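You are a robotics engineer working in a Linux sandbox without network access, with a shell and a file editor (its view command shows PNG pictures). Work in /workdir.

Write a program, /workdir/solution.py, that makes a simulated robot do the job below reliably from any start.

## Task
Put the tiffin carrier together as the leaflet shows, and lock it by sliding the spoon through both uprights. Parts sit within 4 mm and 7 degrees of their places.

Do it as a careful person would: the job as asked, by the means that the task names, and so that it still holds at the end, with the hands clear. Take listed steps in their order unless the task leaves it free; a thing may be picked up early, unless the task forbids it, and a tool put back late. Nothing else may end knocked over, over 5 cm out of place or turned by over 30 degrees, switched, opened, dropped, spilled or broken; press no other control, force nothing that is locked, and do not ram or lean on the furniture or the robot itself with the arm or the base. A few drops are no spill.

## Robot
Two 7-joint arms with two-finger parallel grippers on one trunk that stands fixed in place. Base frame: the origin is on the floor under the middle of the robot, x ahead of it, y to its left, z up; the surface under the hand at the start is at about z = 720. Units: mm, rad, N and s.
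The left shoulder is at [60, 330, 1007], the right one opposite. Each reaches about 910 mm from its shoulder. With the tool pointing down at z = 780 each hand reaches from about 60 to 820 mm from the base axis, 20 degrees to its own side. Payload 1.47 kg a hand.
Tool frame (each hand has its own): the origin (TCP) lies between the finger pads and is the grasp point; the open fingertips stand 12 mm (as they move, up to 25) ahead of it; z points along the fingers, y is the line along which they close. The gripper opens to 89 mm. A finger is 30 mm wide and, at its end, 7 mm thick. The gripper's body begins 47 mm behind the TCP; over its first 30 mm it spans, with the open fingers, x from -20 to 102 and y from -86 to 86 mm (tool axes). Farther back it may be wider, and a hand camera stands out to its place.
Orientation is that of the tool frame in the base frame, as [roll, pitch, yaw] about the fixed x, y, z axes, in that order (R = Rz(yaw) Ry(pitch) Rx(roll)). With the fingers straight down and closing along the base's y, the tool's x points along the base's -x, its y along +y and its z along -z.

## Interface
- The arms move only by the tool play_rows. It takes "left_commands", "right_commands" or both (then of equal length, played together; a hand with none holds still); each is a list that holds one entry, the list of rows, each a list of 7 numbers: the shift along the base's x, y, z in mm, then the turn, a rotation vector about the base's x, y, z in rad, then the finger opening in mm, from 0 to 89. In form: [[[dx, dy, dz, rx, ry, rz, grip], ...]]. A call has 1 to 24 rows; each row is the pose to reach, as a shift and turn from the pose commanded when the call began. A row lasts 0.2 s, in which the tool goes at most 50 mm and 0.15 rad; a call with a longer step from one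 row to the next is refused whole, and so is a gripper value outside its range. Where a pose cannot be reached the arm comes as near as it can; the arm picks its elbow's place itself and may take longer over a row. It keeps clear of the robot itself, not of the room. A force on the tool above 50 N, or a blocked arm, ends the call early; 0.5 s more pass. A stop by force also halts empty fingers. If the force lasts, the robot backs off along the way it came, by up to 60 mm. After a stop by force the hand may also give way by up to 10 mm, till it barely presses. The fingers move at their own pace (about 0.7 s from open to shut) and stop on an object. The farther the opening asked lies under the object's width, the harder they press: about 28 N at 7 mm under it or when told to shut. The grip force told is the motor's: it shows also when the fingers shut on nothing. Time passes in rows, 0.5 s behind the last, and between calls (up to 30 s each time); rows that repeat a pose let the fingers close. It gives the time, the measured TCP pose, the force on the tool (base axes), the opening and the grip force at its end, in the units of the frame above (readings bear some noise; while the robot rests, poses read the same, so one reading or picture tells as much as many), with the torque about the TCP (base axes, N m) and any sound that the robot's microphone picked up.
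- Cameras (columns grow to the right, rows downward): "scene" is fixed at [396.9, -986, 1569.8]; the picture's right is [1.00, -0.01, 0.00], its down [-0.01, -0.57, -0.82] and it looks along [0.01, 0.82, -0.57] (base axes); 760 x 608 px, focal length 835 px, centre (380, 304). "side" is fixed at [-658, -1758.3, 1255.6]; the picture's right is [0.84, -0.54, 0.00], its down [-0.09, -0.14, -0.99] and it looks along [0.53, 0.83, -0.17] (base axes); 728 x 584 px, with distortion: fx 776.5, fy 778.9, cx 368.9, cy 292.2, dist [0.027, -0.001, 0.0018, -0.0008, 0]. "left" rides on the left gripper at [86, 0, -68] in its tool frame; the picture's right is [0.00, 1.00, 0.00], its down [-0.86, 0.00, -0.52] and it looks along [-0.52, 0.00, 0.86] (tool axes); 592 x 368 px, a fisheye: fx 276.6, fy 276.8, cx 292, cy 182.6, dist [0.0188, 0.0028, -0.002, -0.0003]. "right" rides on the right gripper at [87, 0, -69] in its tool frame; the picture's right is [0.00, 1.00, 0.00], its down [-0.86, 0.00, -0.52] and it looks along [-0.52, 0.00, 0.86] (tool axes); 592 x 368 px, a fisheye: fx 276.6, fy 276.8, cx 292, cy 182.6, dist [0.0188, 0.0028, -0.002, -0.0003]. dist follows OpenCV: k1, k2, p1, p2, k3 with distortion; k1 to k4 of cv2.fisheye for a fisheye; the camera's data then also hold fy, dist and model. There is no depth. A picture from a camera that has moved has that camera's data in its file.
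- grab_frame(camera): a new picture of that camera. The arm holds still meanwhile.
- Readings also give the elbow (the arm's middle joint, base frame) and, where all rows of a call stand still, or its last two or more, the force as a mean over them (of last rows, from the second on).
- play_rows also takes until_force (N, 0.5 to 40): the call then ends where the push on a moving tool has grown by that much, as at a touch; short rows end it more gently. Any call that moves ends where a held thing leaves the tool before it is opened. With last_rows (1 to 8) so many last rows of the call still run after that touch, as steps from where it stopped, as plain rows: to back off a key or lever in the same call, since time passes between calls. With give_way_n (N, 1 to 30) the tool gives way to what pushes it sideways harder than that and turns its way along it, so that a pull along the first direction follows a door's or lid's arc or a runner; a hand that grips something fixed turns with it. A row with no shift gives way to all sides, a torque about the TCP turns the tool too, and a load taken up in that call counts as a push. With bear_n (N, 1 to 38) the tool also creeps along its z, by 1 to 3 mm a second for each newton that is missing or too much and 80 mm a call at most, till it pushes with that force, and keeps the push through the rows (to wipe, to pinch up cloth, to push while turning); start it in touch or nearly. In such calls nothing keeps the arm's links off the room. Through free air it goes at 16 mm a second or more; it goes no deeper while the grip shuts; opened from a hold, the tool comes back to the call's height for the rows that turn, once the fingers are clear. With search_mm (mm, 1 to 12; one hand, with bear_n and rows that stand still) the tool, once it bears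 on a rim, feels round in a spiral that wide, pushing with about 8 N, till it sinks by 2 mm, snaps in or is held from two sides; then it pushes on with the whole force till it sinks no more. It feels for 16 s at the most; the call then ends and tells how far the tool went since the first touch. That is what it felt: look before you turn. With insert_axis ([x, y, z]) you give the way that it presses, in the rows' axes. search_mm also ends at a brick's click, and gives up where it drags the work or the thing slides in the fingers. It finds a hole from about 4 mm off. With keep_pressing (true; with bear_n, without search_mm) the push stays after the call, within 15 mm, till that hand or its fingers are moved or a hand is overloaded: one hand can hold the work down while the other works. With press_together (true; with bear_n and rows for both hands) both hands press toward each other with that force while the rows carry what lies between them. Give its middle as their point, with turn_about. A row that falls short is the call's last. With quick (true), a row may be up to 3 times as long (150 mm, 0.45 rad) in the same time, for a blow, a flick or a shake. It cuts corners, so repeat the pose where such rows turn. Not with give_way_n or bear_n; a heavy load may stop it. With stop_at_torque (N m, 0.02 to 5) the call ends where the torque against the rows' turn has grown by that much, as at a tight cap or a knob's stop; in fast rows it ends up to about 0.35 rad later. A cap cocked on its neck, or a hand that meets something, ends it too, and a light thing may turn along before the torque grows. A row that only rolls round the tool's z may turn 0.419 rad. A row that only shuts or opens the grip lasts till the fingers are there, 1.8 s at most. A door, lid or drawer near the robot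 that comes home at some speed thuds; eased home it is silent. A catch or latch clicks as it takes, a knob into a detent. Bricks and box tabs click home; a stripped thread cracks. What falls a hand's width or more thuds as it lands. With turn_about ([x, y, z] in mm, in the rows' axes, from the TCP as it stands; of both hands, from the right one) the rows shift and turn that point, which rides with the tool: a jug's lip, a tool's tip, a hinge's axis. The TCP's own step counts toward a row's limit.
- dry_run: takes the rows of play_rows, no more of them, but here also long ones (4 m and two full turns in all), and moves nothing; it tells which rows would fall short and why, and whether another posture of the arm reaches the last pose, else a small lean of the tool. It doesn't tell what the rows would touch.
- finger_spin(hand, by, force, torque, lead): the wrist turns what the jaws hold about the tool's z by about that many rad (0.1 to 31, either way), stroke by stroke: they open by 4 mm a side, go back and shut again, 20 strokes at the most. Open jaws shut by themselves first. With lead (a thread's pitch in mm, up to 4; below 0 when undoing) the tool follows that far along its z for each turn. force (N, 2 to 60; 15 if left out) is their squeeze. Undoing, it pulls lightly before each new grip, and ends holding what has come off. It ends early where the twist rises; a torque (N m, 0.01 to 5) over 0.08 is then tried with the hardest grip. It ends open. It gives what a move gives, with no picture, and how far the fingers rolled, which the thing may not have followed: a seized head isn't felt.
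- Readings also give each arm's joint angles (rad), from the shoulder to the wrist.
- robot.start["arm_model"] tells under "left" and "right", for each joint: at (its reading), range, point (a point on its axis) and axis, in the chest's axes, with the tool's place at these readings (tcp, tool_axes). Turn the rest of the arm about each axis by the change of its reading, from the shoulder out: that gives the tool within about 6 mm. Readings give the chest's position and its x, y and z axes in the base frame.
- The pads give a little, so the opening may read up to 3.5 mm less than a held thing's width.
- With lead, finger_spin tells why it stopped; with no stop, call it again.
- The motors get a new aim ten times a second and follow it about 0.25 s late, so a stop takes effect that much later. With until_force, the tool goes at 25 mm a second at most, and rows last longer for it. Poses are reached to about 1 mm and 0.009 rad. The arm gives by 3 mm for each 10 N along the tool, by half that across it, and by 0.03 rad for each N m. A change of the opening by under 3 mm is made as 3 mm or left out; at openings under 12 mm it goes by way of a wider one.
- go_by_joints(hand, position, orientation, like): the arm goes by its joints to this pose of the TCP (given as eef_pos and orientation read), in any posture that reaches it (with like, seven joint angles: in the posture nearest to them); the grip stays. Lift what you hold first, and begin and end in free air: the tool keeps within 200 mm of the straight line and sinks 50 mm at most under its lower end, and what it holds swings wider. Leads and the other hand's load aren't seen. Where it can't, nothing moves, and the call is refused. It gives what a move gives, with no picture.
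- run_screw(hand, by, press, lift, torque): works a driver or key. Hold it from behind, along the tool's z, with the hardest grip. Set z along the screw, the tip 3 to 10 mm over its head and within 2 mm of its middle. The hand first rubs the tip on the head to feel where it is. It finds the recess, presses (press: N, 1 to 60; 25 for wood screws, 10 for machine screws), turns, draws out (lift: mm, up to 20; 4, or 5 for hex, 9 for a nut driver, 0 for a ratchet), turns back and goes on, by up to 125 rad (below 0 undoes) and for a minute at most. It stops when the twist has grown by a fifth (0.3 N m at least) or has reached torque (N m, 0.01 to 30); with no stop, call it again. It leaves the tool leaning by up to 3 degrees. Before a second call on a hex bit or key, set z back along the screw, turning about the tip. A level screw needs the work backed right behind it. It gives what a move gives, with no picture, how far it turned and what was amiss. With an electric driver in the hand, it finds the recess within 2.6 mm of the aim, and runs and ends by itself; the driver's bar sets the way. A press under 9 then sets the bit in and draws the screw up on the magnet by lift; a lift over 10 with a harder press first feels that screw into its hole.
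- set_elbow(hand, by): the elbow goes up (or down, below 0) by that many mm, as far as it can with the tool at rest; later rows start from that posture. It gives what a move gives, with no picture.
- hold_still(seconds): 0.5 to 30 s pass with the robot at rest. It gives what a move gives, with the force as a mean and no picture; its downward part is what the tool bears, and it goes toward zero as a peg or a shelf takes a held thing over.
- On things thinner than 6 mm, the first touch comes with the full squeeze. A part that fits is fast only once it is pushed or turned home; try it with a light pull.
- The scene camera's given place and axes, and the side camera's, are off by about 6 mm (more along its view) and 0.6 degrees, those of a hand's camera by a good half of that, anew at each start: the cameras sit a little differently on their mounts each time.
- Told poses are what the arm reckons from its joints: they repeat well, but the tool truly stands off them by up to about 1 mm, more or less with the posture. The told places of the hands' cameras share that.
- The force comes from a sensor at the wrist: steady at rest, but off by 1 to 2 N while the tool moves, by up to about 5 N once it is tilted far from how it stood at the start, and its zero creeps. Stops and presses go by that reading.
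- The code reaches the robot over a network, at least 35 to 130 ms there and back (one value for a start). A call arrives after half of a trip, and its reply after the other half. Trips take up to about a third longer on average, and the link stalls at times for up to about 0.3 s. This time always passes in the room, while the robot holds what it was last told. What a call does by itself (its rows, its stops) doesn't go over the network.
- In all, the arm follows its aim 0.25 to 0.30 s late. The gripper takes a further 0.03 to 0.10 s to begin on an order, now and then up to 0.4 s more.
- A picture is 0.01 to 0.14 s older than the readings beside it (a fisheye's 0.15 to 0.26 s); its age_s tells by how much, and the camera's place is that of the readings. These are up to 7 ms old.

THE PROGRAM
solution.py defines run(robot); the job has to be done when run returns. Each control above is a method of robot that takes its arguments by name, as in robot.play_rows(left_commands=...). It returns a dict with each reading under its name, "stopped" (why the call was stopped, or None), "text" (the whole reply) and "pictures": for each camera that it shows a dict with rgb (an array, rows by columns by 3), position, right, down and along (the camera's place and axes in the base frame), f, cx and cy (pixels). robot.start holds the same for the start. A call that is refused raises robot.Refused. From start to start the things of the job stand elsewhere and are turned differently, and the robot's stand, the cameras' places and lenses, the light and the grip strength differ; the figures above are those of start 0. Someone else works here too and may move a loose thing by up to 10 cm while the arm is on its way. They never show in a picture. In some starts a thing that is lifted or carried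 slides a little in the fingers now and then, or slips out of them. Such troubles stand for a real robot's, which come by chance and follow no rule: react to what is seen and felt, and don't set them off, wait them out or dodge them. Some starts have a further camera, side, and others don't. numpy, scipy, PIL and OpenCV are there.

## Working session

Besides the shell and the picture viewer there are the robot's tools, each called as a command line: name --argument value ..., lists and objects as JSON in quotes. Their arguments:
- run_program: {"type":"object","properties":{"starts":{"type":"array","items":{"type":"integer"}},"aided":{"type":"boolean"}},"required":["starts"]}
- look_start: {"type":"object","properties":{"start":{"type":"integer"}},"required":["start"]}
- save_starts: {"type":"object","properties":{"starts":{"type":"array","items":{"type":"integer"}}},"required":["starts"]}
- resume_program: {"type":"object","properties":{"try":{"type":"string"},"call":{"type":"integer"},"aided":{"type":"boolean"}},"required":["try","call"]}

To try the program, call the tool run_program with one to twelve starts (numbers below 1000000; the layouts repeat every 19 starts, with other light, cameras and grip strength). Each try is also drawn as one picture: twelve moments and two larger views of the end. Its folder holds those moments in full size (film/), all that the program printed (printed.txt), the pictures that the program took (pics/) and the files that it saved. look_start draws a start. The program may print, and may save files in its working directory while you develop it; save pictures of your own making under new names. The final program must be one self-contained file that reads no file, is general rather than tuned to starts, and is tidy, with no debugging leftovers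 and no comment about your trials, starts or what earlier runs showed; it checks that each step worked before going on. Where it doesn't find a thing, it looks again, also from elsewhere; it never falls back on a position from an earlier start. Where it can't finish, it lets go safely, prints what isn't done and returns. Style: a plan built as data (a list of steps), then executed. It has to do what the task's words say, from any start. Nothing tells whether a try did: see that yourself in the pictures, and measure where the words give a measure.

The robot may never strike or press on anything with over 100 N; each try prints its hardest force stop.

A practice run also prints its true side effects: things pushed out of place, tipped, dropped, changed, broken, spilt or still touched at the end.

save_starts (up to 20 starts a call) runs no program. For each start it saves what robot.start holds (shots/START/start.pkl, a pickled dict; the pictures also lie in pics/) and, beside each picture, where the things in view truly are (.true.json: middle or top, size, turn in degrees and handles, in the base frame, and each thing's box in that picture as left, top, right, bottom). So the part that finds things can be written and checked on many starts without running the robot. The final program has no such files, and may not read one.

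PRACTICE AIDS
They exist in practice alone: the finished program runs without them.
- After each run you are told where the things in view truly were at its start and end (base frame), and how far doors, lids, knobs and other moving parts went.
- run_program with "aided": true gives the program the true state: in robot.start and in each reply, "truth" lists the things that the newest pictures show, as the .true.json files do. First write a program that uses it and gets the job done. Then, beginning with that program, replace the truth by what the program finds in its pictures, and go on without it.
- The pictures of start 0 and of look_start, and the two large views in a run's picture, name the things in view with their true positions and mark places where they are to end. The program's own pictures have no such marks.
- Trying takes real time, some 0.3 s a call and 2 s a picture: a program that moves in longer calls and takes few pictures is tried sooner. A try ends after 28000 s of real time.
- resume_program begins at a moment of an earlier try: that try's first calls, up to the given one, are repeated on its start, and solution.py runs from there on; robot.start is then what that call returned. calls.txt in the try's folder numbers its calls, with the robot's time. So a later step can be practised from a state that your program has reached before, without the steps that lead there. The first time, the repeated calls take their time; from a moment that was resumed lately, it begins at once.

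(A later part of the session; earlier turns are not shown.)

```bash
cd /workdir && cat src/e_job.py
```

```text
# ---------------------------------------------------------------- the job

@dataclass
class Step:
    """Bring a part home along a straight way. Places are in the frame's axes."""
    part: str
    home: tuple                         # of the part's origin
    way: tuple                          # from there outward
    clear: float                        # how far out the part is clear of the carrier
    stops: tuple                        # how far out it halts for a look; the last but one is past all uprights' edges
    seated: bool = True                 # whether its way ends against something
    hover: float = 0.0                  # how far above that way it is carried
    watched: bool = False               # whether the other hand watches it from the side


PLAN = [
    Step("deep tin", (0, 0, 3.7), (0, 0, 1), 207, (153, 135, 7)),
    Step("medium tin", (0, 0, 59.8), (0, 0, 1), 151, (107, 89, 7)),
    Step("shallow tin", (0, 0, 105.7), (0, 0, 1), 105, (71, 53, 7)),
    Step("lid", (0, 0, 141.8), (0, 0, 1), 69, (58, 40, 7)),
    Step("handle", (0, 0, 150.5), (0, 0, 1), 60, (32, 14, 7)),
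    Step("spoon", (17.9, 0, 175.6), (1, 0, 0), 165, (146, 133, 25, 14, 5), seated=False, hover=2.6, watched=True),
]

SURVEY = {"left": [(400, 430, 3.9), (520, 330, 2.1), (480, 130, 5.1)],      # x, y and yaw of the tool
          "right": [(400, -300, 2.4), (520, -200, 4.2), (480, 0, 1.2)]}
WORKSPACE, BACKGROUND = (200, 950, -480, 720), (520, 950, -480, 480)        # x0, x1, y0, y1
ATTEMPTS = 50                           # for each step
DETOUR = 100                            # the cost of a hold that has to be changed on the way
STEEPEST = 0.8                          # how far a tool may slant near the table
SLIDES = [pose((x, 0, z), (0, pivot, 0)) for pivot in (0, -0.06, 0.06, -0.15, 0.15, -0.3, 0.3)     # in the tool's axes
          for x, z in ((0, 0), (-5, 0), (5, 0), (0, 5), (0, 11), (0, 17), (0, 24))]
SLIDES += [pose(turn=(0, pivot, twist)) for pivot in (0, -0.08, 0.08) for twist in (-0.2, -0.1, 0.1, 0.2)]
SLIDES += [rolled(roll) for roll in (-0.24, -0.12, 0.12, 0.24)]
DROOP = pose(turn=(0, 0.12, 0))         # by which a long load may sink in the fingers
TILTS = [pose(turn=turn) for turn in ((0, 0, 0), (0.2, 0, 0), (-0.2, 0, 0), (0, 0.2, 0), (0, -0.2, 0))]
MEETING_PLACES = [level((x, y, TABLE + 370), yaw) @ rolled(roll) for x in (400, 480, 560) for y in (-150, 0, 150)
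                  for yaw in np.arange(12) * np.pi / 6 for roll in np.arange(24) * np.pi / 12]
CONVINCING = 0.37                       # the least merit of a fit that is believed


class Job:
    def __init__(self, robot):
        self.hands = [Hand(robot, name) for name in ("left", "right")]
        self.hand = self.hands[0]       # the one at work
        self.loose = make_parts()       # by name; a part leaves when it is home
        self.frame = self.loose.pop("frame")
        self.carrier = replace(self.frame, name="carrier")      # the frame with all that is on it
        self.seat = np.zeros(3)         # how far its top part stands off its axis, reckoned on the low side
        self.spoon_rest, self.leaflet = Part("spoon rest", spoon_rest_shape()), make_leaflet()
        self.first_places = []          # where the things stood at the beginning
        self.step = self.part = None    # the step in hand and its part
        self.done = []                  # for each step done, its part and the carrier as that was before
        self.attempts = Counter()       # by part
        self.misses = Counter()         # by hand and grasp, how often it has failed on the part as that lies now

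    def partner(self, hand):
        return self.hands[hand is self.hands[0]]

    @property
    def idle(self):
        return self.partner(self.hand)

    def use(self, hand):
        self.hand = hand
        self.idle.park()

    def others(self, part):
        """The things on the table besides the part and the load."""
        loads = [hand.held for hand in self.hands]
        return [thing for thing in (self.carrier, self.spoon_rest, self.leaflet, *self.loose.values())
                if thing is not part and thing not in loads and thing.pose is not None]

    def room(self, T):
        """How far the step's part is from the other things when it is at T."""
        points = apply(T, self.part.bulk)
        return min(thing.shape.clearance(apply(inv(thing.pose), points)) for thing in self.others(self.part))

    def blockers(self, part):
        """A function that tells what may hide the part in a view."""
        fixtures = (self.spoon_rest, self.leaflet)
        things = [(thing.shape, thing.pose) for thing in self.others(part) if thing not in fixtures]
        return lambda view: view.own + things + (view.load if part is not self.hand.held else [])

    def turns(self):
        """The turns about the frame's axis at which the step can be done."""
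        return max(self.frame.twins(np.eye(4)), self.part.twins(np.eye(4)), key=len)

    def place(self, turn, out):
        """The part's pose so far out on its way."""
        return self.carrier.pose @ turn @ level(np.add(self.step.home, np.multiply(self.step.way, out)))

    def progress(self, T):
        """For the part at T: its turn, how far out it is, and its distance and angle off its way."""
        turn = min(self.turns(), key=lambda turn: norm(difference(self.place(turn, 0), T)[3:]))
        out = apply(inv(self.place(turn, 0)), T[:3, 3]) @ self.step.way
        off = difference(T, self.place(turn, out))
        return turn, out, norm(off[:3]), norm(off[3:]) if self.part.period else tilt_of(T)

    def way_left(self):
        """How far the load is from home."""
        return self.progress(self.hand.load)[1]

    def in_carrier(self, T):
        _, out, distance, _ = self.progress(T)
        return -20 < out < self.step.clear and distance < 40

    # ------------------------------------------------------------ looking

    def tour(self, shift=(0, 0, 0)):
        """Pictures of the whole table, by hand. A hand with a load goes last."""
        views = {}
        for hand in sorted(self.hands, key=lambda hand: bool(hand.held)):
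            self.use(hand)
            hand.grip, views[hand] = hand.grip if hand.held else 89, []
            for place in np.add(SURVEY[hand.name], shift):
                hand.travel(pointing_down((*place[:2], TABLE + 340), place[2]))
                views[hand].append(hand.picture())
        return views

    def survey(self):
        """Calibrate the cameras and find all parts."""
        things, views = [self.carrier, *self.loose.values()], self.tour()
        for hand in self.hands:
            find_fingers(hand, views[hand])
        for thing in things:
            self.spot(thing, sum(views.values(), []), WORKSPACE)
        landmarks = [(thing.shape, thing.pose, self.blockers(thing)) for thing in things if thing.pose is not None]
        for hand in self.hands:
            calibrate(hand, views[hand], landmarks, (2, 1.5, 1, 1, 1))
        for thing in things:
            if not self.spot(thing, sum(views.values(), [])):
                self.hunt(thing)
        self.spot(self.leaflet, sum(views.values(), []), BACKGROUND)
        self.first_places = np.array([thing.pose[:2, 3] for thing in things])
        self.spoon_rest.pose = self.loose["spoon"].pose

    def search(self, part, views, region):
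        """(handicap, fit) for the places in the region where the part may be; the unlikelier has to fit better."""
        blockers = self.blockers(part)
        fits = [(0.01, search_lying(part, lie, views, blockers, region)) for lie in part.lies]
        if part is self.part and inside(region, self.carrier.pose):
            guesses = [self.place(turn, out) @ tilt for turn in self.turns()[:2] for tilt in TILTS
                       for out in np.arange(-6, self.step.clear - 8, 6)]
            fits.append((0.03, best_of(loose_fits(part.shape, guesses, views, blockers, 4))))
            on_top = [part.lies[0].lifted(self.step.home[2] + out - part.lies[0].height) for out in (0, 6)]
            fits += [(0.04, search_lying(part, lie, views, blockers, around(self.carrier.pose, 60))) for lie in on_top]
        if part is self.part and part.pickups and len(views) > 1:
            fits.append((0.05, search_leaning(part, views, blockers, region)))
        floor = TABLE - (6 if part.profile else 2.5)
        return [(handicap, f) for handicap, f in fits if f.shown.min() > 8 and part.lowest(f.pose) > floor]

    def spot(self, part, views, region=None):
        """Update the part's pose if the views show it there or, with a region, anywhere in that."""
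        fits = self.search(part, views, region) if region else []
        if part.pose is not None:
            spread = ON_TABLE if part.lies_flat() and not part.fallen else PERCHED
            fits.append((0, fit(part.shape, part.pose, views, self.blockers(part), spread)))
        if part is self.part:           # it cannot be on the table under the carrier
            fits = [(handicap, f) for handicap, f in fits
                    if f.pose[2, 3] > TABLE + 1.5 or gap(f.pose, self.carrier.pose) > 60]
        doubt, found = cheapest((handicap - f.merit, f.pose) for handicap, f in fits)
        if doubt > -CONVINCING:
            return False
        if part.profile:                # a flat part's roll does not show
            found = unrolled(found)
        before = found if part.pose is None else part.pose
        part.pose = min(part.twins(found), key=lambda T: norm(difference(T, before)[3:]))
        return True

    def find(self, part):
        """Look for a part where it should be, then around there, then everywhere."""
        carrier, part.face_up = self.carrier, False
        if part.fallen:
            views = [view for turn in (-1.6, 1.6) for view in self.study(part, self.hand.over(part.pose, turn))]
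        else:
            views = self.study(part, self.hand.aim)
        if inside(around(part.pose, 150), carrier.pose):
            if not self.spot(carrier, views):
                self.spot(carrier, views, around(carrier.pose))
        if not part.fallen and self.spot(part, views):
            return
        if not self.spot(part, views, around(part.pose, 250)):
            self.hunt(part)
        if not self.hand.held:
            self.use(min(self.hands, key=lambda hand: norm(hand.shoulder - part.pose[:3, 3])))
            lengthwise = self.hand.over(part.pose, wrap(yaw_of(part.pose) - self.hand.bearing(part.pose), np.pi))
            views += self.study(part, lengthwise)
            if not self.spot(part, views[-2:], around(part.pose, 60)):
                raise Setback(f"the {part.name} is not where it seemed to be")
            part.face_up = bool(part.profile) and self.rests_on_bowl(part, views)

    def rests_on_bowl(self, part, views):
        """Whether the spoon lies free on the table with the rim of its bowl clearly above that."""
        found = fit(part.shape, part.pose, views, self.blockers(part), LOOSE)
        rim = apply(found.pose, np.array([BOWL_X, 0, 0]))[2] - TABLE
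        return found.merit > 0.5 and 2.5 < rim < 10 and self.room(part.pose) > 3

    def hunt(self, part):
        """Search the whole table for the part, each time from other places."""
        for shift in ((-40, 50, 0.3), (40, -50, -0.3)):
            views = sum(self.tour(shift).values(), [])
            if part is self.part:
                self.spot(self.carrier, views, WORKSPACE)
            if self.spot(part, views, WORKSPACE):
                return
        raise Stuck(f"the {part.name} cannot be found")

    def vantages(self, part, near):
        """The tool poses to the two sides of near from which the part shows best."""
        hand, blockers, across = self.hand, self.blockers(part), turned(yaw_of(near))

        def worth(tool):
            camera = Camera(hand, tool)
            own_eye = apply(inv(part.pose), camera.pose[:3, 3])
            points, tangents, weights, _ = part.shape.outline(own_eye)
            weights = weights * camera.sees(apply(part.pose, points), blockers(camera))
            weights *= norm(np.cross(tangents, unit(own_eye - points)), axis=1) / norm(own_eye - points, axis=1)
            return min(weights[points[:, 0] > 0].sum(), weights[points[:, 0] < 0].sum()) / (1 + hand.strain(tool) / 20)

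        centre = pose(part.pose[:3, 3], rotvec(near)) if hand.held else pointing_down(part.pose[:3, 3], yaw_of(near))
        return [max((hand.aloft(hand.short_of_stop(pose(apply(across, np.array([x, side * y, 0]))) @ centre, near))
                     for x in (-50, 10, 70) for y in (60, 110, 160)), key=worth) for side in (-1, 1)]

    def study(self, part, near):
        """Pictures of the part from both sides of near."""
        views = []
        for tool in sorted(self.vantages(part, near), key=lambda T: gap(T, self.hand.aim)):
            self.hand.travel(tool)
            views += self.look()
        return views

    def side_view(self):
        view, hand = self.idle.picture(), self.hand
        view.own.append((hand_shape(hand.opening, whole=True), hand.tool))
        view.load = [(hand.held.shape, hand.load)]
        return view

    def look(self, just_taken=False):
        """The working hand's picture, and the other's if it is watching. They tell how the load sits."""
        views = [self.hand.picture()]
        if self.hand.held:
            views += [] if self.idle.parked else [self.side_view()]
            self.measure_hold(views, just_taken)
        return views

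    def measure_hold(self, views, just_taken):
        hand, part, watched = self.hand, self.hand.held, len(views) > 1
        blockers, hold = self.blockers(part), hand.hold @ rolled(hand.cant)
        spread = SLID if just_taken or watched else SNUG
        kept = fit(part.shape, hand.tool @ hold, views, blockers, spread, (2, 1.5, 1, 1))
        slid = loose_fits(part.shape, [hand.tool @ slide @ hold for slide in SLIDES], views, blockers, 4)

        def believed(f):                # a watcher can confirm any slide but a sideways one
            sideways = np.abs((apply(f.pose, part.bulk) - apply(kept.pose, part.bulk)) @ hand.tool[:3, 1]).max()
            gain = 0.01 if watched and sideways < 1 else 0.1
            return f.merit > max(kept.merit + gain, CONVINCING) and f.evidence > kept.evidence

        best = best_of([kept, *filter(believed, slid)])
        if hand.awry or best.best_share < 0.27:
            raise Setback(f"the {part.name} cannot be made out in the fingers")
        if just_taken or watched or part.shift(hand.tool @ hold, best.pose) > 2.5:
            hand.note_hold(best.pose)
        for view in views:
            view.load = [(part.shape, hand.load)]

    def align(self, views):
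        """Refine the carrier's pose by all of its edges, then by the frame's own."""
        carrier, blockers, reaches = self.carrier, self.blockers(self.carrier), (1.5, 1, 1, 1)
        carrier.pose = fit(carrier.shape, carrier.pose, views, blockers, ON_TABLE, reaches).pose
< truncated lines 273-411 >
...part.name} is not where it was")
        if part.shift(planned, part.pose) > 18:
            self.misses.clear()
            raise Setback(f"the {part.name} has moved")
        hand.feel_to(raised(closing(), 50))
        hand.feel_to(raised(closing(), 2 + grasp.deeper / 3 if grasp.deeper else 0), touch=4)
        if not self.spot(part, self.look()) or gap(closing(), hand.tool) > 5 + grasp.deeper / 2:
            raise Setback(f"the {part.name} is not between the fingers")
        if grasp.deeper:
            hand.go(raised(closing(), 3))
            if not hand.go(drawn_back(closing(), -grasp.deeper), step=1, touch=3):
                hand.go(drawn_back(hand.aim, -1))
        else:
            hand.go(closing())
        return part.pose @ twin

    def pick_up(self, T):
        hand, part = self.hand, self.part
        hand.take(part, T)
        self.misses.clear()
        part.fallen = bool(part.profile) and hand.grasp in part.pickups and not part.face_up
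        if not self.in_carrier(hand.load):
            self.draw_clear()
            hand.go(raised(hand.aim, 25), step=10)
        self.look(just_taken=True)

    def draw_clear(self):
        """Draw a load that is beside the carrier away from it, so that it catches nothing on its way up."""
        hand, carrier = self.hand, self.carrier
        load = inv(carrier.pose) @ hand.load
        points, away = apply(load, self.part.bulk), unit(load[:3, 3] * (1, 1, 0))
        way_up = np.vstack([points + height * UP for height in range(10, 230, 6)])
        distance = next((d for d in range(0, 60, 10) if carrier.shape.clearance(way_up + d * away) > 6), 0)
        if distance:
            hand.go(pose(carrier.pose[:3, :3] @ (distance * away + 3 * UP)) @ hand.aim, touch=4)

    def drag(self):
        """Drag the part, on which the shut fingers are pressing, to a place with room to pick it up."""
        hand, part = self.hand, self.part
        shifts = [difference(T, part.pose)[:3] * (1, 1, 0) for T in self.free_places(1)]
        options = [(norm(shift) / 10 + hand.strain(pose(shift) @ hand.aim), shift)
                   for shift in shifts if norm(shift) > 30]
        least = min(self.room(part.pose), 8) - 0.5
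        for _, shift in affordable(options, 80):
            way = [pose(share * shift) for share in np.linspace(0.1, 1, 10)]
            rooms, tools = [self.room(T @ part.pose) for T in way], [T @ hand.aim for T in way]
            if min(rooms) > least and rooms[-1] > 8 and self.crowding(hand, tools, hand.grasp) < np.inf:
                hand.go(tools[-1], touch=10)
                part.pose, part.fallen = way[-1] @ part.pose, True
                break
        hand.go(raised(hand.aim, 35))

    def meet(self, offers):
        """Bring the load before the idle hand, in the air.

        An offer begins with a cost and that hand's tool pose in the load's frame; the hand halts short of
        that pose. Returns the offer that was taken, or None if the hands cannot meet.
        """
        hand, idle, grip = self.hand, self.idle, inv(self.hand.hold)
        options = [(offer[0] + self.meeting_cost(T @ grip, T @ offer[1]), T, offer)
                   for offer in affordable(offers, 6) for T in MEETING_PLACES]
        for _, T, offer in affordable(options, 40):
            own, other = T @ grip, T @ offer[1]
            if not hand.can_follow([hand.aloft(hand.aim), own]):
                continue
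            hand.travel(own)
            if idle.can_follow([drawn_back(other, 90), other]):
                idle.grip = 89
                idle.travel(drawn_back(other, 90))
                return offer
        return None

    def tell_side(self):
        """Show a flat load edge-on to the idle hand, to learn which of its sides is the upper one."""
        hand, part = self.hand, self.part
        edge_on = [rolled(roll) @ pointing_down((BOWL_X - 20, 0, 20), 0) for roll in (-np.pi / 2, np.pi / 2)]
        if not self.meet([(0, tool) for tool in edge_on]):
            raise Stuck(f"the {part.name} cannot be shown to the other hand")
        views = self.look()
        upright, flipped = (fit(part.profile, hand.load @ rolled(roll), views[1:], self.blockers(part), SLID)
                            for roll in (0, np.pi))
        if flipped.merit > upright.merit:
            hand.hold = hand.hold @ rolled(np.pi)
        part.fallen = False
        self.idle.park()

    def hand_over(self):
        """Pass the load to the other hand. False if the hold does not allow that."""
        giver, taker, part = self.hand, self.idle, self.part
        body, offers = apply(inv(giver.hold), hand_shape(giver.grasp.opening, whole=True).bulk()), []
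        for grasp, twin in itertools.product([*part.grasps, *part.pickups], part.twins(np.eye(4))):
            tool = drawn_back(twin @ grasp.closing, -grasp.deeper)
            if hand_shape(grasp.opening, whole=True).clearance(apply(inv(tool), body)) > 8:
                offers.append((grasp.cost + min(self.direct_cost(taker, grasp), DETOUR), tool, grasp, twin))
        offer = self.meet(offers)
        if not offer:
            return False
        _, tool, taker.grasp, twin = offer
        taker.grip = taker.grasp.opening
        for distance in (45, 0):
            self.look()
            taker.feel_to(drawn_back(giver.load @ tool, distance), touch=4)
        taker.take(part, giver.load @ twin)
        self.hand = taker
        giver.release()
        self.withdraw()
        self.look(just_taken=True)
        return True

    def withdraw(self):
        """Take the idle hand away from the working one."""
        idle = self.idle
        if gap(idle.aim, self.hand.aim) < 150:
            idle.release()
            idle.go(idle.within_reach(drawn_back(idle.aim, 70)), step=10)
        idle.park()

    def approach(self):
        """Make sure of the carrier's place; return the turn to use and the pictures."""
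        hand, carrier, expected = self.hand, self.carrier, self.carrier.pose
        turn = self.easiest_turn(hand, hand.hold)[1]
        views = self.study(carrier, self.place(turn, self.step.clear) @ inv(hand.hold))
        if not (self.spot(carrier, views[-1:], around(expected)) and self.spot(carrier, views)):
            self.find(carrier)
            raise Setback("the carrier is not where it was")
        if gap(carrier.pose, expected) > 10:
            raise Setback("the carrier is not where it was")
        if self.done:
            self.check_top(views)
        cost, turn = self.easiest_turn(hand, hand.hold)
        if cost == np.inf:
            raise Setback(f"the {self.part.name} has slid too far to be brought home")
        return turn, views

    def thread(self):
        """Bring the load from stop to stop, looking at each and feeling its way between them."""
        hand, step = self.hand, self.step
        turn, views = self.approach()

        def tool(out):
            nesting = self.part.round_plan and out <= step.stops[-1]
            offset = self.carrier.pose[:3, :3] @ self.seat * nesting + step.hover * UP
            return pose(offset) @ self.place(turn, out) @ inv(hand.hold)

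        def look_and_correct(out):
            latest = self.look()
            self.check_carrier(latest)
            if out >= step.stops[0]:
                views.append(latest[0])
                self.align(views)
            if np.abs(difference(tool(out), hand.aim) * (1, 1, 1, 100, 100, 100)).max() > 0.4:
                hand.feel_to(tool(out), step=2, touch=4)

        hand.travel(tool(step.clear))
        hand.feel_to(tool(step.clear))
        if step.watched:
            self.post_watcher([tool(out) for out in np.linspace(0, step.clear, 4)])
        outward = self.place(turn, 0)[:3, :3] @ step.way
        for out, end in zip((step.clear, *step.stops), step.stops):
            look_and_correct(out)
            if out - end > 20:
                hand.feel_to(tool(end), touch=4)
                continue
            before = hand.force()
            if not hand.go(tool(end), step=1.5, touch=3) or (hand.force() - before) @ outward > 1.0:
                raise Setback(f"the {step.part} has met an upright")
        look_and_correct(step.stops[-1])

    def slide(self, end, **how):
        """Move the load along its way, from where it is, till it is that far out. False after a touch."""
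        turn, out, _, _ = self.progress(self.hand.load)
        shift = self.place(turn, end)[:3, 3] - self.place(turn, out)[:3, 3]
        return self.hand.go(pose(shift) @ self.hand.aim, **how)

    def insert(self):
        hand, step = self.hand, self.step
        _, out, distance, angle = self.progress(hand.load)
        if not (-20 < out < step.stops[-2] + 2 and distance < 4 and angle < 0.09):
            self.back_off()
            self.thread()
        end, allowance = (-4, 4.5) if step.seated else (0, 2.5)
        touched = not self.slide(end, step=1, touch=3)
        if touched and step.seated and 1.5 < self.way_left() < 8:
            self.slide(end, step=1, touch=8)
        if touched and self.way_left() > allowance:
            self.look()                 # the load may have slid since the last look
            if self.way_left() > allowance:
                raise Setback(f"the {step.part} has stopped {self.way_left():.0f} mm short")
        self.let_go(hand.load)

    def let_go(self, T):
        """Leave the load at T."""
        self.part.pose = T
        self.hand.release()
        self.hand.feel_to(raised(self.hand.aim, 35))

    def put_down(self, places):
        """Put the load down at one of these places, with room round it and near both hands. False if none will do."""
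        hand, idle, grip, taken = self.hand, self.idle, inv(self.hand.hold), self.floor_plan()

        def drawback(T):
            room = min(norm(taken - T[:2, 3], axis=1).min(), T[0, 3] - WORKSPACE[0], self.part.length)
            return hand.strain(T @ grip) + min(idle.strain(idle.over(raised(T, 30), 0)), 15) - room / 10

        cost, place = cheapest((cost + self.crowding(hand, [T @ grip], hand.grasp), T)
                               for cost, T in affordable([(drawback(T), T) for T in places], 80))
        if cost == np.inf:
            return False
        hand.travel(place @ grip)
        if hand.go(hand.within_reach(raised(place @ grip, 40)), touch=4):
            hand.go(raised(place @ grip, -30), step=1.5, touch=3)
        self.let_go(place)
        return True

    def set_aside(self):
        """Put the load down as it was laid out, within easy reach. False if the hold does not allow that."""
        return self.put_down([self.spoon_rest.pose] if self.part.lies[0].height else self.free_places())

    def get_rid(self):
        """Put the load down on bare table, however it sits in the fingers."""
        tools = [pointing_down(T[:3, 3] + 50 * UP, yaw_of(T)) for T in self.free_places()]
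        if not self.put_down([tool @ self.hand.hold for tool in tools]):
            raise Stuck(f"there is no room to put the {self.part.name} down")
        self.part.fallen = True

    def put_away(self):
        if self.hand.held and (self.hand.awry or not self.set_aside()):
            self.get_rid()

    def back_off(self):
        """Rise clear of everything, with the load if there is one."""
        hand = self.hand
        if not hand.held:
            hand.release()
        elif self.in_carrier(hand.load):
            with contextlib.suppress(OutOfReach):
                self.slide(self.step.clear, touch=10)
            if self.way_left() < self.step.stops[0] - 2:
                raise Setback(f"the {self.part.name} is caught in the carrier")
        with contextlib.suppress(OutOfReach):
            hand.go(hand.aloft(hand.aim))
        for hand in (self.idle, self.hand):
            with contextlib.suppress(OutOfReach):
                self.withdraw()
            if hand.cramped:
                hand.unwind()

    def take_stock(self):
        """See what has become of the part. True if it is home."""
        hand, part = self.hand, self.part
        self.back_off()
        if hand.held:
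            try:
                self.look()
                return False
            except Setback:
                self.get_rid()
        self.find(part)
        part.fallen &= not self.in_carrier(part.pose)
        _, out, distance, angle = self.progress(part.pose)
        return abs(out) < 2.8 and distance < 3.8 and angle < 0.09

    def advance(self):
        """Take the part and bring it home or, if the hold does not allow that, prepare a better one."""
        if not self.hand.held:
            found = self.reach_for()
            if self.hand.grasp in self.part.presses:
                return self.drag()
            self.pick_up(found)
        if self.part.fallen:
            self.tell_side()
        if self.hand.grasp in self.part.grasps and self.easiest_turn(self.hand, self.hand.hold)[0] < np.inf:
            self.insert()
        elif not (self.set_aside() or self.hand_over()):
            self.get_rid()

    def attempt(self, step):
        """Each attempt at a step but the first begins by checking what the one before has achieved."""
        self.step, self.part = step, self.loose[step.part]
        self.attempts[step.part] += 1
        if self.attempts[step.part] > ATTEMPTS:
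            raise Stuck(f"the {step.part} would not go home")
        try:
            if self.attempts[step.part] > 1 and self.take_stock():
                self.add_to_carrier()
                print(f"The {step.part} is in place.")
            else:
                self.advance()
        except Setback as setback:
            print(f"Setback: {setback}.")

    def add_to_carrier(self):
        part, carrier, height = self.loose.pop(self.step.part), self.carrier, self.step.home[2]
        self.done.append((part, carrier))
        if self.step.seated:
            self.seat = 0.7 * np.clip(apply(inv(carrier.pose), part.pose[:3, 3]), -2.3, 2.3) * (1, 1, 0)
            rim = [Lie(part.lies[0].lifted(height).plan[:1])]
            self.carrier = replace(carrier, shape=carrier.shape.joined(part.shape, self.seat + height * UP),
                                   lies=rim if part.round_plan else carrier.lies)

    def leave(self):
        """Put down what is still held and clear the hands."""
        self.hand = max(self.hands, key=lambda hand: (bool(hand.held), hand is self.hand))
        self.back_off()
        self.put_away()
        self.hand.park()


def run(robot):
    job = Job(robot)
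    try:
        job.survey()
        while len(job.done) < len(PLAN):
            job.attempt(PLAN[len(job.done)])
    except (Stuck, Setback, robot.Refused) as reason:
        print(f"Stopping: {reason}. Not done: {', '.join(step.part for step in PLAN[len(job.done):])}.")
    for _ in range(3):
        try:
            return job.leave()
        except (Stuck, Setback, robot.Refused) as reason:
            print(f"The hands are not clear: {reason}.")
```

```bash
cd /workdir && sed -n 270,415p src/e_job.py
```

```text
        """Refine the carrier's pose by all of its edges, then by the frame's own."""
        carrier, blockers, reaches = self.carrier, self.blockers(self.carrier), (1.5, 1, 1, 1)
        carrier.pose = fit(carrier.shape, carrier.pose, views, blockers, ON_TABLE, reaches).pose
        stack = [(carrier.shape, carrier.pose)]
        frame = fit(self.frame.shape, carrier.pose, views, lambda view: blockers(view) + stack, ON_TABLE, reaches)
        if frame.seen > 120:
            carrier.pose = frame.pose

    def check_carrier(self, views):
        carrier = self.carrier
        now = fit(carrier.shape, carrier.pose, views, self.blockers(carrier), (3, 3, 0.02, 1e-4, 1e-4, 0.01))
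        if now.seen > 35 and (now.best_share < 0.27 or gap(now.pose, carrier.pose) > 4 / len(views)):
            raise Setback("the carrier has moved")

    def check_top(self, views):
        """If the carrier's top part has left its place, put the load away and take up that part's step again."""
        (top, below), carrier, blockers = self.done[-1], self.carrier, self.blockers(self.carrier)
        top.pose = carrier.pose @ pose(PLAN[len(self.done) - 1].home)
        now = fit(top.shape, top.pose, views, lambda view: blockers(view) + [(below.shape, carrier.pose)], PERCHED)
        if now.merit < CONVINCING or top.shift(top.pose, now.pose) > 8:
            self.put_away()
            self.done.pop()
            self.loose[top.name], self.carrier, self.seat = top, replace(below, pose=carrier.pose), np.zeros(3)
            raise Setback(f"the {top.name} is no longer in place")

    def post_watcher(self, tools):
        """Bring the idle hand to the side of the load's way, if there is room, and take its bearings by the carrier."""
        watcher, carrier = self.idle, self.carrier
        cost, post = self.best_post(self.hand, tools)
        if cost < np.inf and watcher.can_follow([post]):
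            watcher.grip = 89
            watcher.travel(post)
            seen = fit(carrier.shape, carrier.pose, [self.side_view()], self.blockers(carrier), SHIFTED)
            if seen.merit < 0.3:
                raise Setback("the carrier has moved")
            watcher.tool = carrier.pose @ inv(seen.pose) @ watcher.tool

    # ------------------------------------------------------------ choosing

    def crowding(self, hand, tools, grasp):
        """What it costs that the arm, open for this grasp, comes near other things at these tool poses."""
        if max(map(slant_of, tools)) > STEEPEST:
            return np.inf
        body = hand_shape(grasp.opening, whole=True)
        points = np.vstack([apply(thing.pose, thing.bulk) for thing in self.others(self.part)])
        room = min(body.clearance(apply(inv(T), points[norm(points - T[:3, 3], axis=1) < 240])) for T in tools)
        tall, forearm = points[points[:, 2] > TABLE + 120], np.vstack([hand.forearm(T) for T in tools])
        room = min(room, cdist(tall, forearm).min(initial=np.inf) - FOREARM_RADIUS)
        return np.inf if room < 1 else max(16 - room, 0) ** 2 / 12

    def best_post(self, hand, tools):
        """(cost, tool pose) of the partner's best place for a side view while the hand is at these tool poses."""
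        watcher, carrier, busy = self.partner(hand), self.carrier, hand.footprint(tools)

        def cost(post):
            way = [pose(share * difference(watcher.rest, post)[:3]) @ post for share in (0, 0.2, 0.4, 0.6)]
            room = norm(watcher.footprint(way)[:, None] - busy, axis=-1).min()
            slant = np.cos(yaw_of(post) - yaw_of(carrier.pose))
            return np.inf if room < 150 else watcher.strain(post) + 8 * slant ** 2 + (max(220 - room, 0) / 30) ** 2

        posts = [pointing_down(apply(level(carrier.pose[:3, 3], yaw), np.array([distance, 0, 310])), yaw, lean)
                 for yaw in np.arange(0, 2 * np.pi, 0.2) for distance, lean in ((130, -0.45), (180, -0.6))]
        return cheapest((cost(post), post) for post in posts)

    def easiest_turn(self, hand, hold):
        """(cost, turn) of the easiest way to bring the part home with this hold."""
        best = np.inf, None
        for turn in self.turns():
            tools = [self.place(turn, out) @ inv(hold) for out in np.linspace(0, self.step.clear, 4)]
            cost = max(map(hand.strain, tools))
            if cost < best[0]:
                cost += self.crowding(hand, tools, self.part.grasps[0])
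            if cost < best[0] and self.step.watched:
                drooped = self.place(turn, self.step.clear) @ inv(DROOP @ hold)
                cost += 15 * np.isinf(hand.strain(drooped)) + min(self.best_post(hand, tools)[0], 25)
            best = cheapest([best, (cost, turn)])
        return best

    def direct_cost(self, hand, grasp):
        """What it costs to bring the part home with this grasp."""
        return self.easiest_turn(hand, inv(grasp.carrying))[0] if grasp in self.part.grasps else np.inf

    def choose_grasp(self):
        """Choose a hand and its grasp; return the turn to the part's twin on which it is used."""
        part, options = self.part, []
        grasps = [*part.pickups, *(() if part.fallen and part.profile else part.grasps),
                  *(part.presses if part.lowest(part.pose) < TABLE + 10 else ())]
        detours = {hand: DETOUR + min(self.direct_cost(self.partner(hand), part.grasps[0]), 30) for hand in self.hands}
        for hand, grasp in itertools.product(self.hands, grasps):
            onward = None
            for twin in part.twins(np.eye(4)):
                tools = [raised(part.pose @ twin @ grasp.closing, height) for height in (0, 35, 70, 140, 210)]
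                cost = grasp.cost + max(map(hand.strain, tools[:3]))
                cost += 10 * self.misses[hand, grasp] + (hand is not self.hand)
                if cost < np.inf and lowest_point(tools[0], grasp.opening) + grasp.deeper > TABLE + 0.4:
                    onward = min(self.direct_cost(hand, grasp), detours[hand]) if onward is None else onward
                    options.append((cost + onward + self.crowding(hand, tools, grasp), hand, grasp, twin))
        for _, hand, grasp, twin in affordable(options, 12):
            closing = part.pose @ twin @ grasp.closing
            self.use(hand)
            if hand.can_follow([hand.aloft(hand.aim), hand.aloft(closing), closing]):
                hand.grasp = grasp
                return twin
        raise Setback(f"the {part.name} cannot be reached")

    def floor_plan(self):
        """Points of the table that the other things stand on."""
        return np.vstack([apply(thing.pose, thing.bulk)[:, :2] for thing in self.others(self.part)])

    def free_places(self, turns=8):
        """Level poses on bare table, among or before the places where the things stood."""
        ground = Delaunay(np.vstack([self.first_places, self.first_places * (0, 1) + (380, 0)]))
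        spots = np.mgrid[WORKSPACE[0]:WORKSPACE[1]:20, WORKSPACE[2]:WORKSPACE[3]:20].reshape(2, -1).T
        taken = self.floor_plan()
        return [level((*spot, TABLE), yaw) for spot in spots[ground.find_simplex(spots) >= 0]
                if norm(taken - spot, axis=1).min() > 85 for yaw in np.arange(turns) * 2 * np.pi / turns]

    def meeting_cost(self, own, other):
        """What it costs that the working and the idle hand meet at these tool poses, each from its own side."""
        hand, idle, slants = self.hand, self.idle, np.array([slant_of(own), slant_of(other)])
        if slants.max() > 1.7 or hand.side * (hand.wrist(own) - idle.wrist(other))[1] < 150:
            return np.inf
        over_carrier = max(250 - gap(at_height(own, TABLE), self.carrier.pose), 0)
        strain = hand.strain(own) + max(idle.strain(other), idle.strain(drawn_back(other, 90)))
        return strain + 4 * slants @ slants + (over_carrier / 60) ** 2

    # ------------------------------------------------------------ handling

    def reach_for(self):
        """Bring a hand to the part, ready to close on it or press it. Returns the pose of the twin that is meant."""
        twin = self.choose_grasp()
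        hand, grasp, part, planned = self.hand, self.hand.grasp, self.part, self.part.pose

        def closing():
            return part.pose @ twin @ grasp.closing

        self.misses[hand, grasp] += 1
        hand.grip = grasp.opening
        hand.travel(closing())
        hand.feel_to(hand.within_reach(raised(closing(), 65)))
        if not self.spot(part, self.look(), around(part.pose)):
            raise Setback(f"the {part.name} is not where it was")
        if part.shift(planned, part.pose) > 18:
            self.misses.clear()
            raise Setback(f"the {part.name} has moved")
        hand.feel_to(raised(closing(), 50))
```

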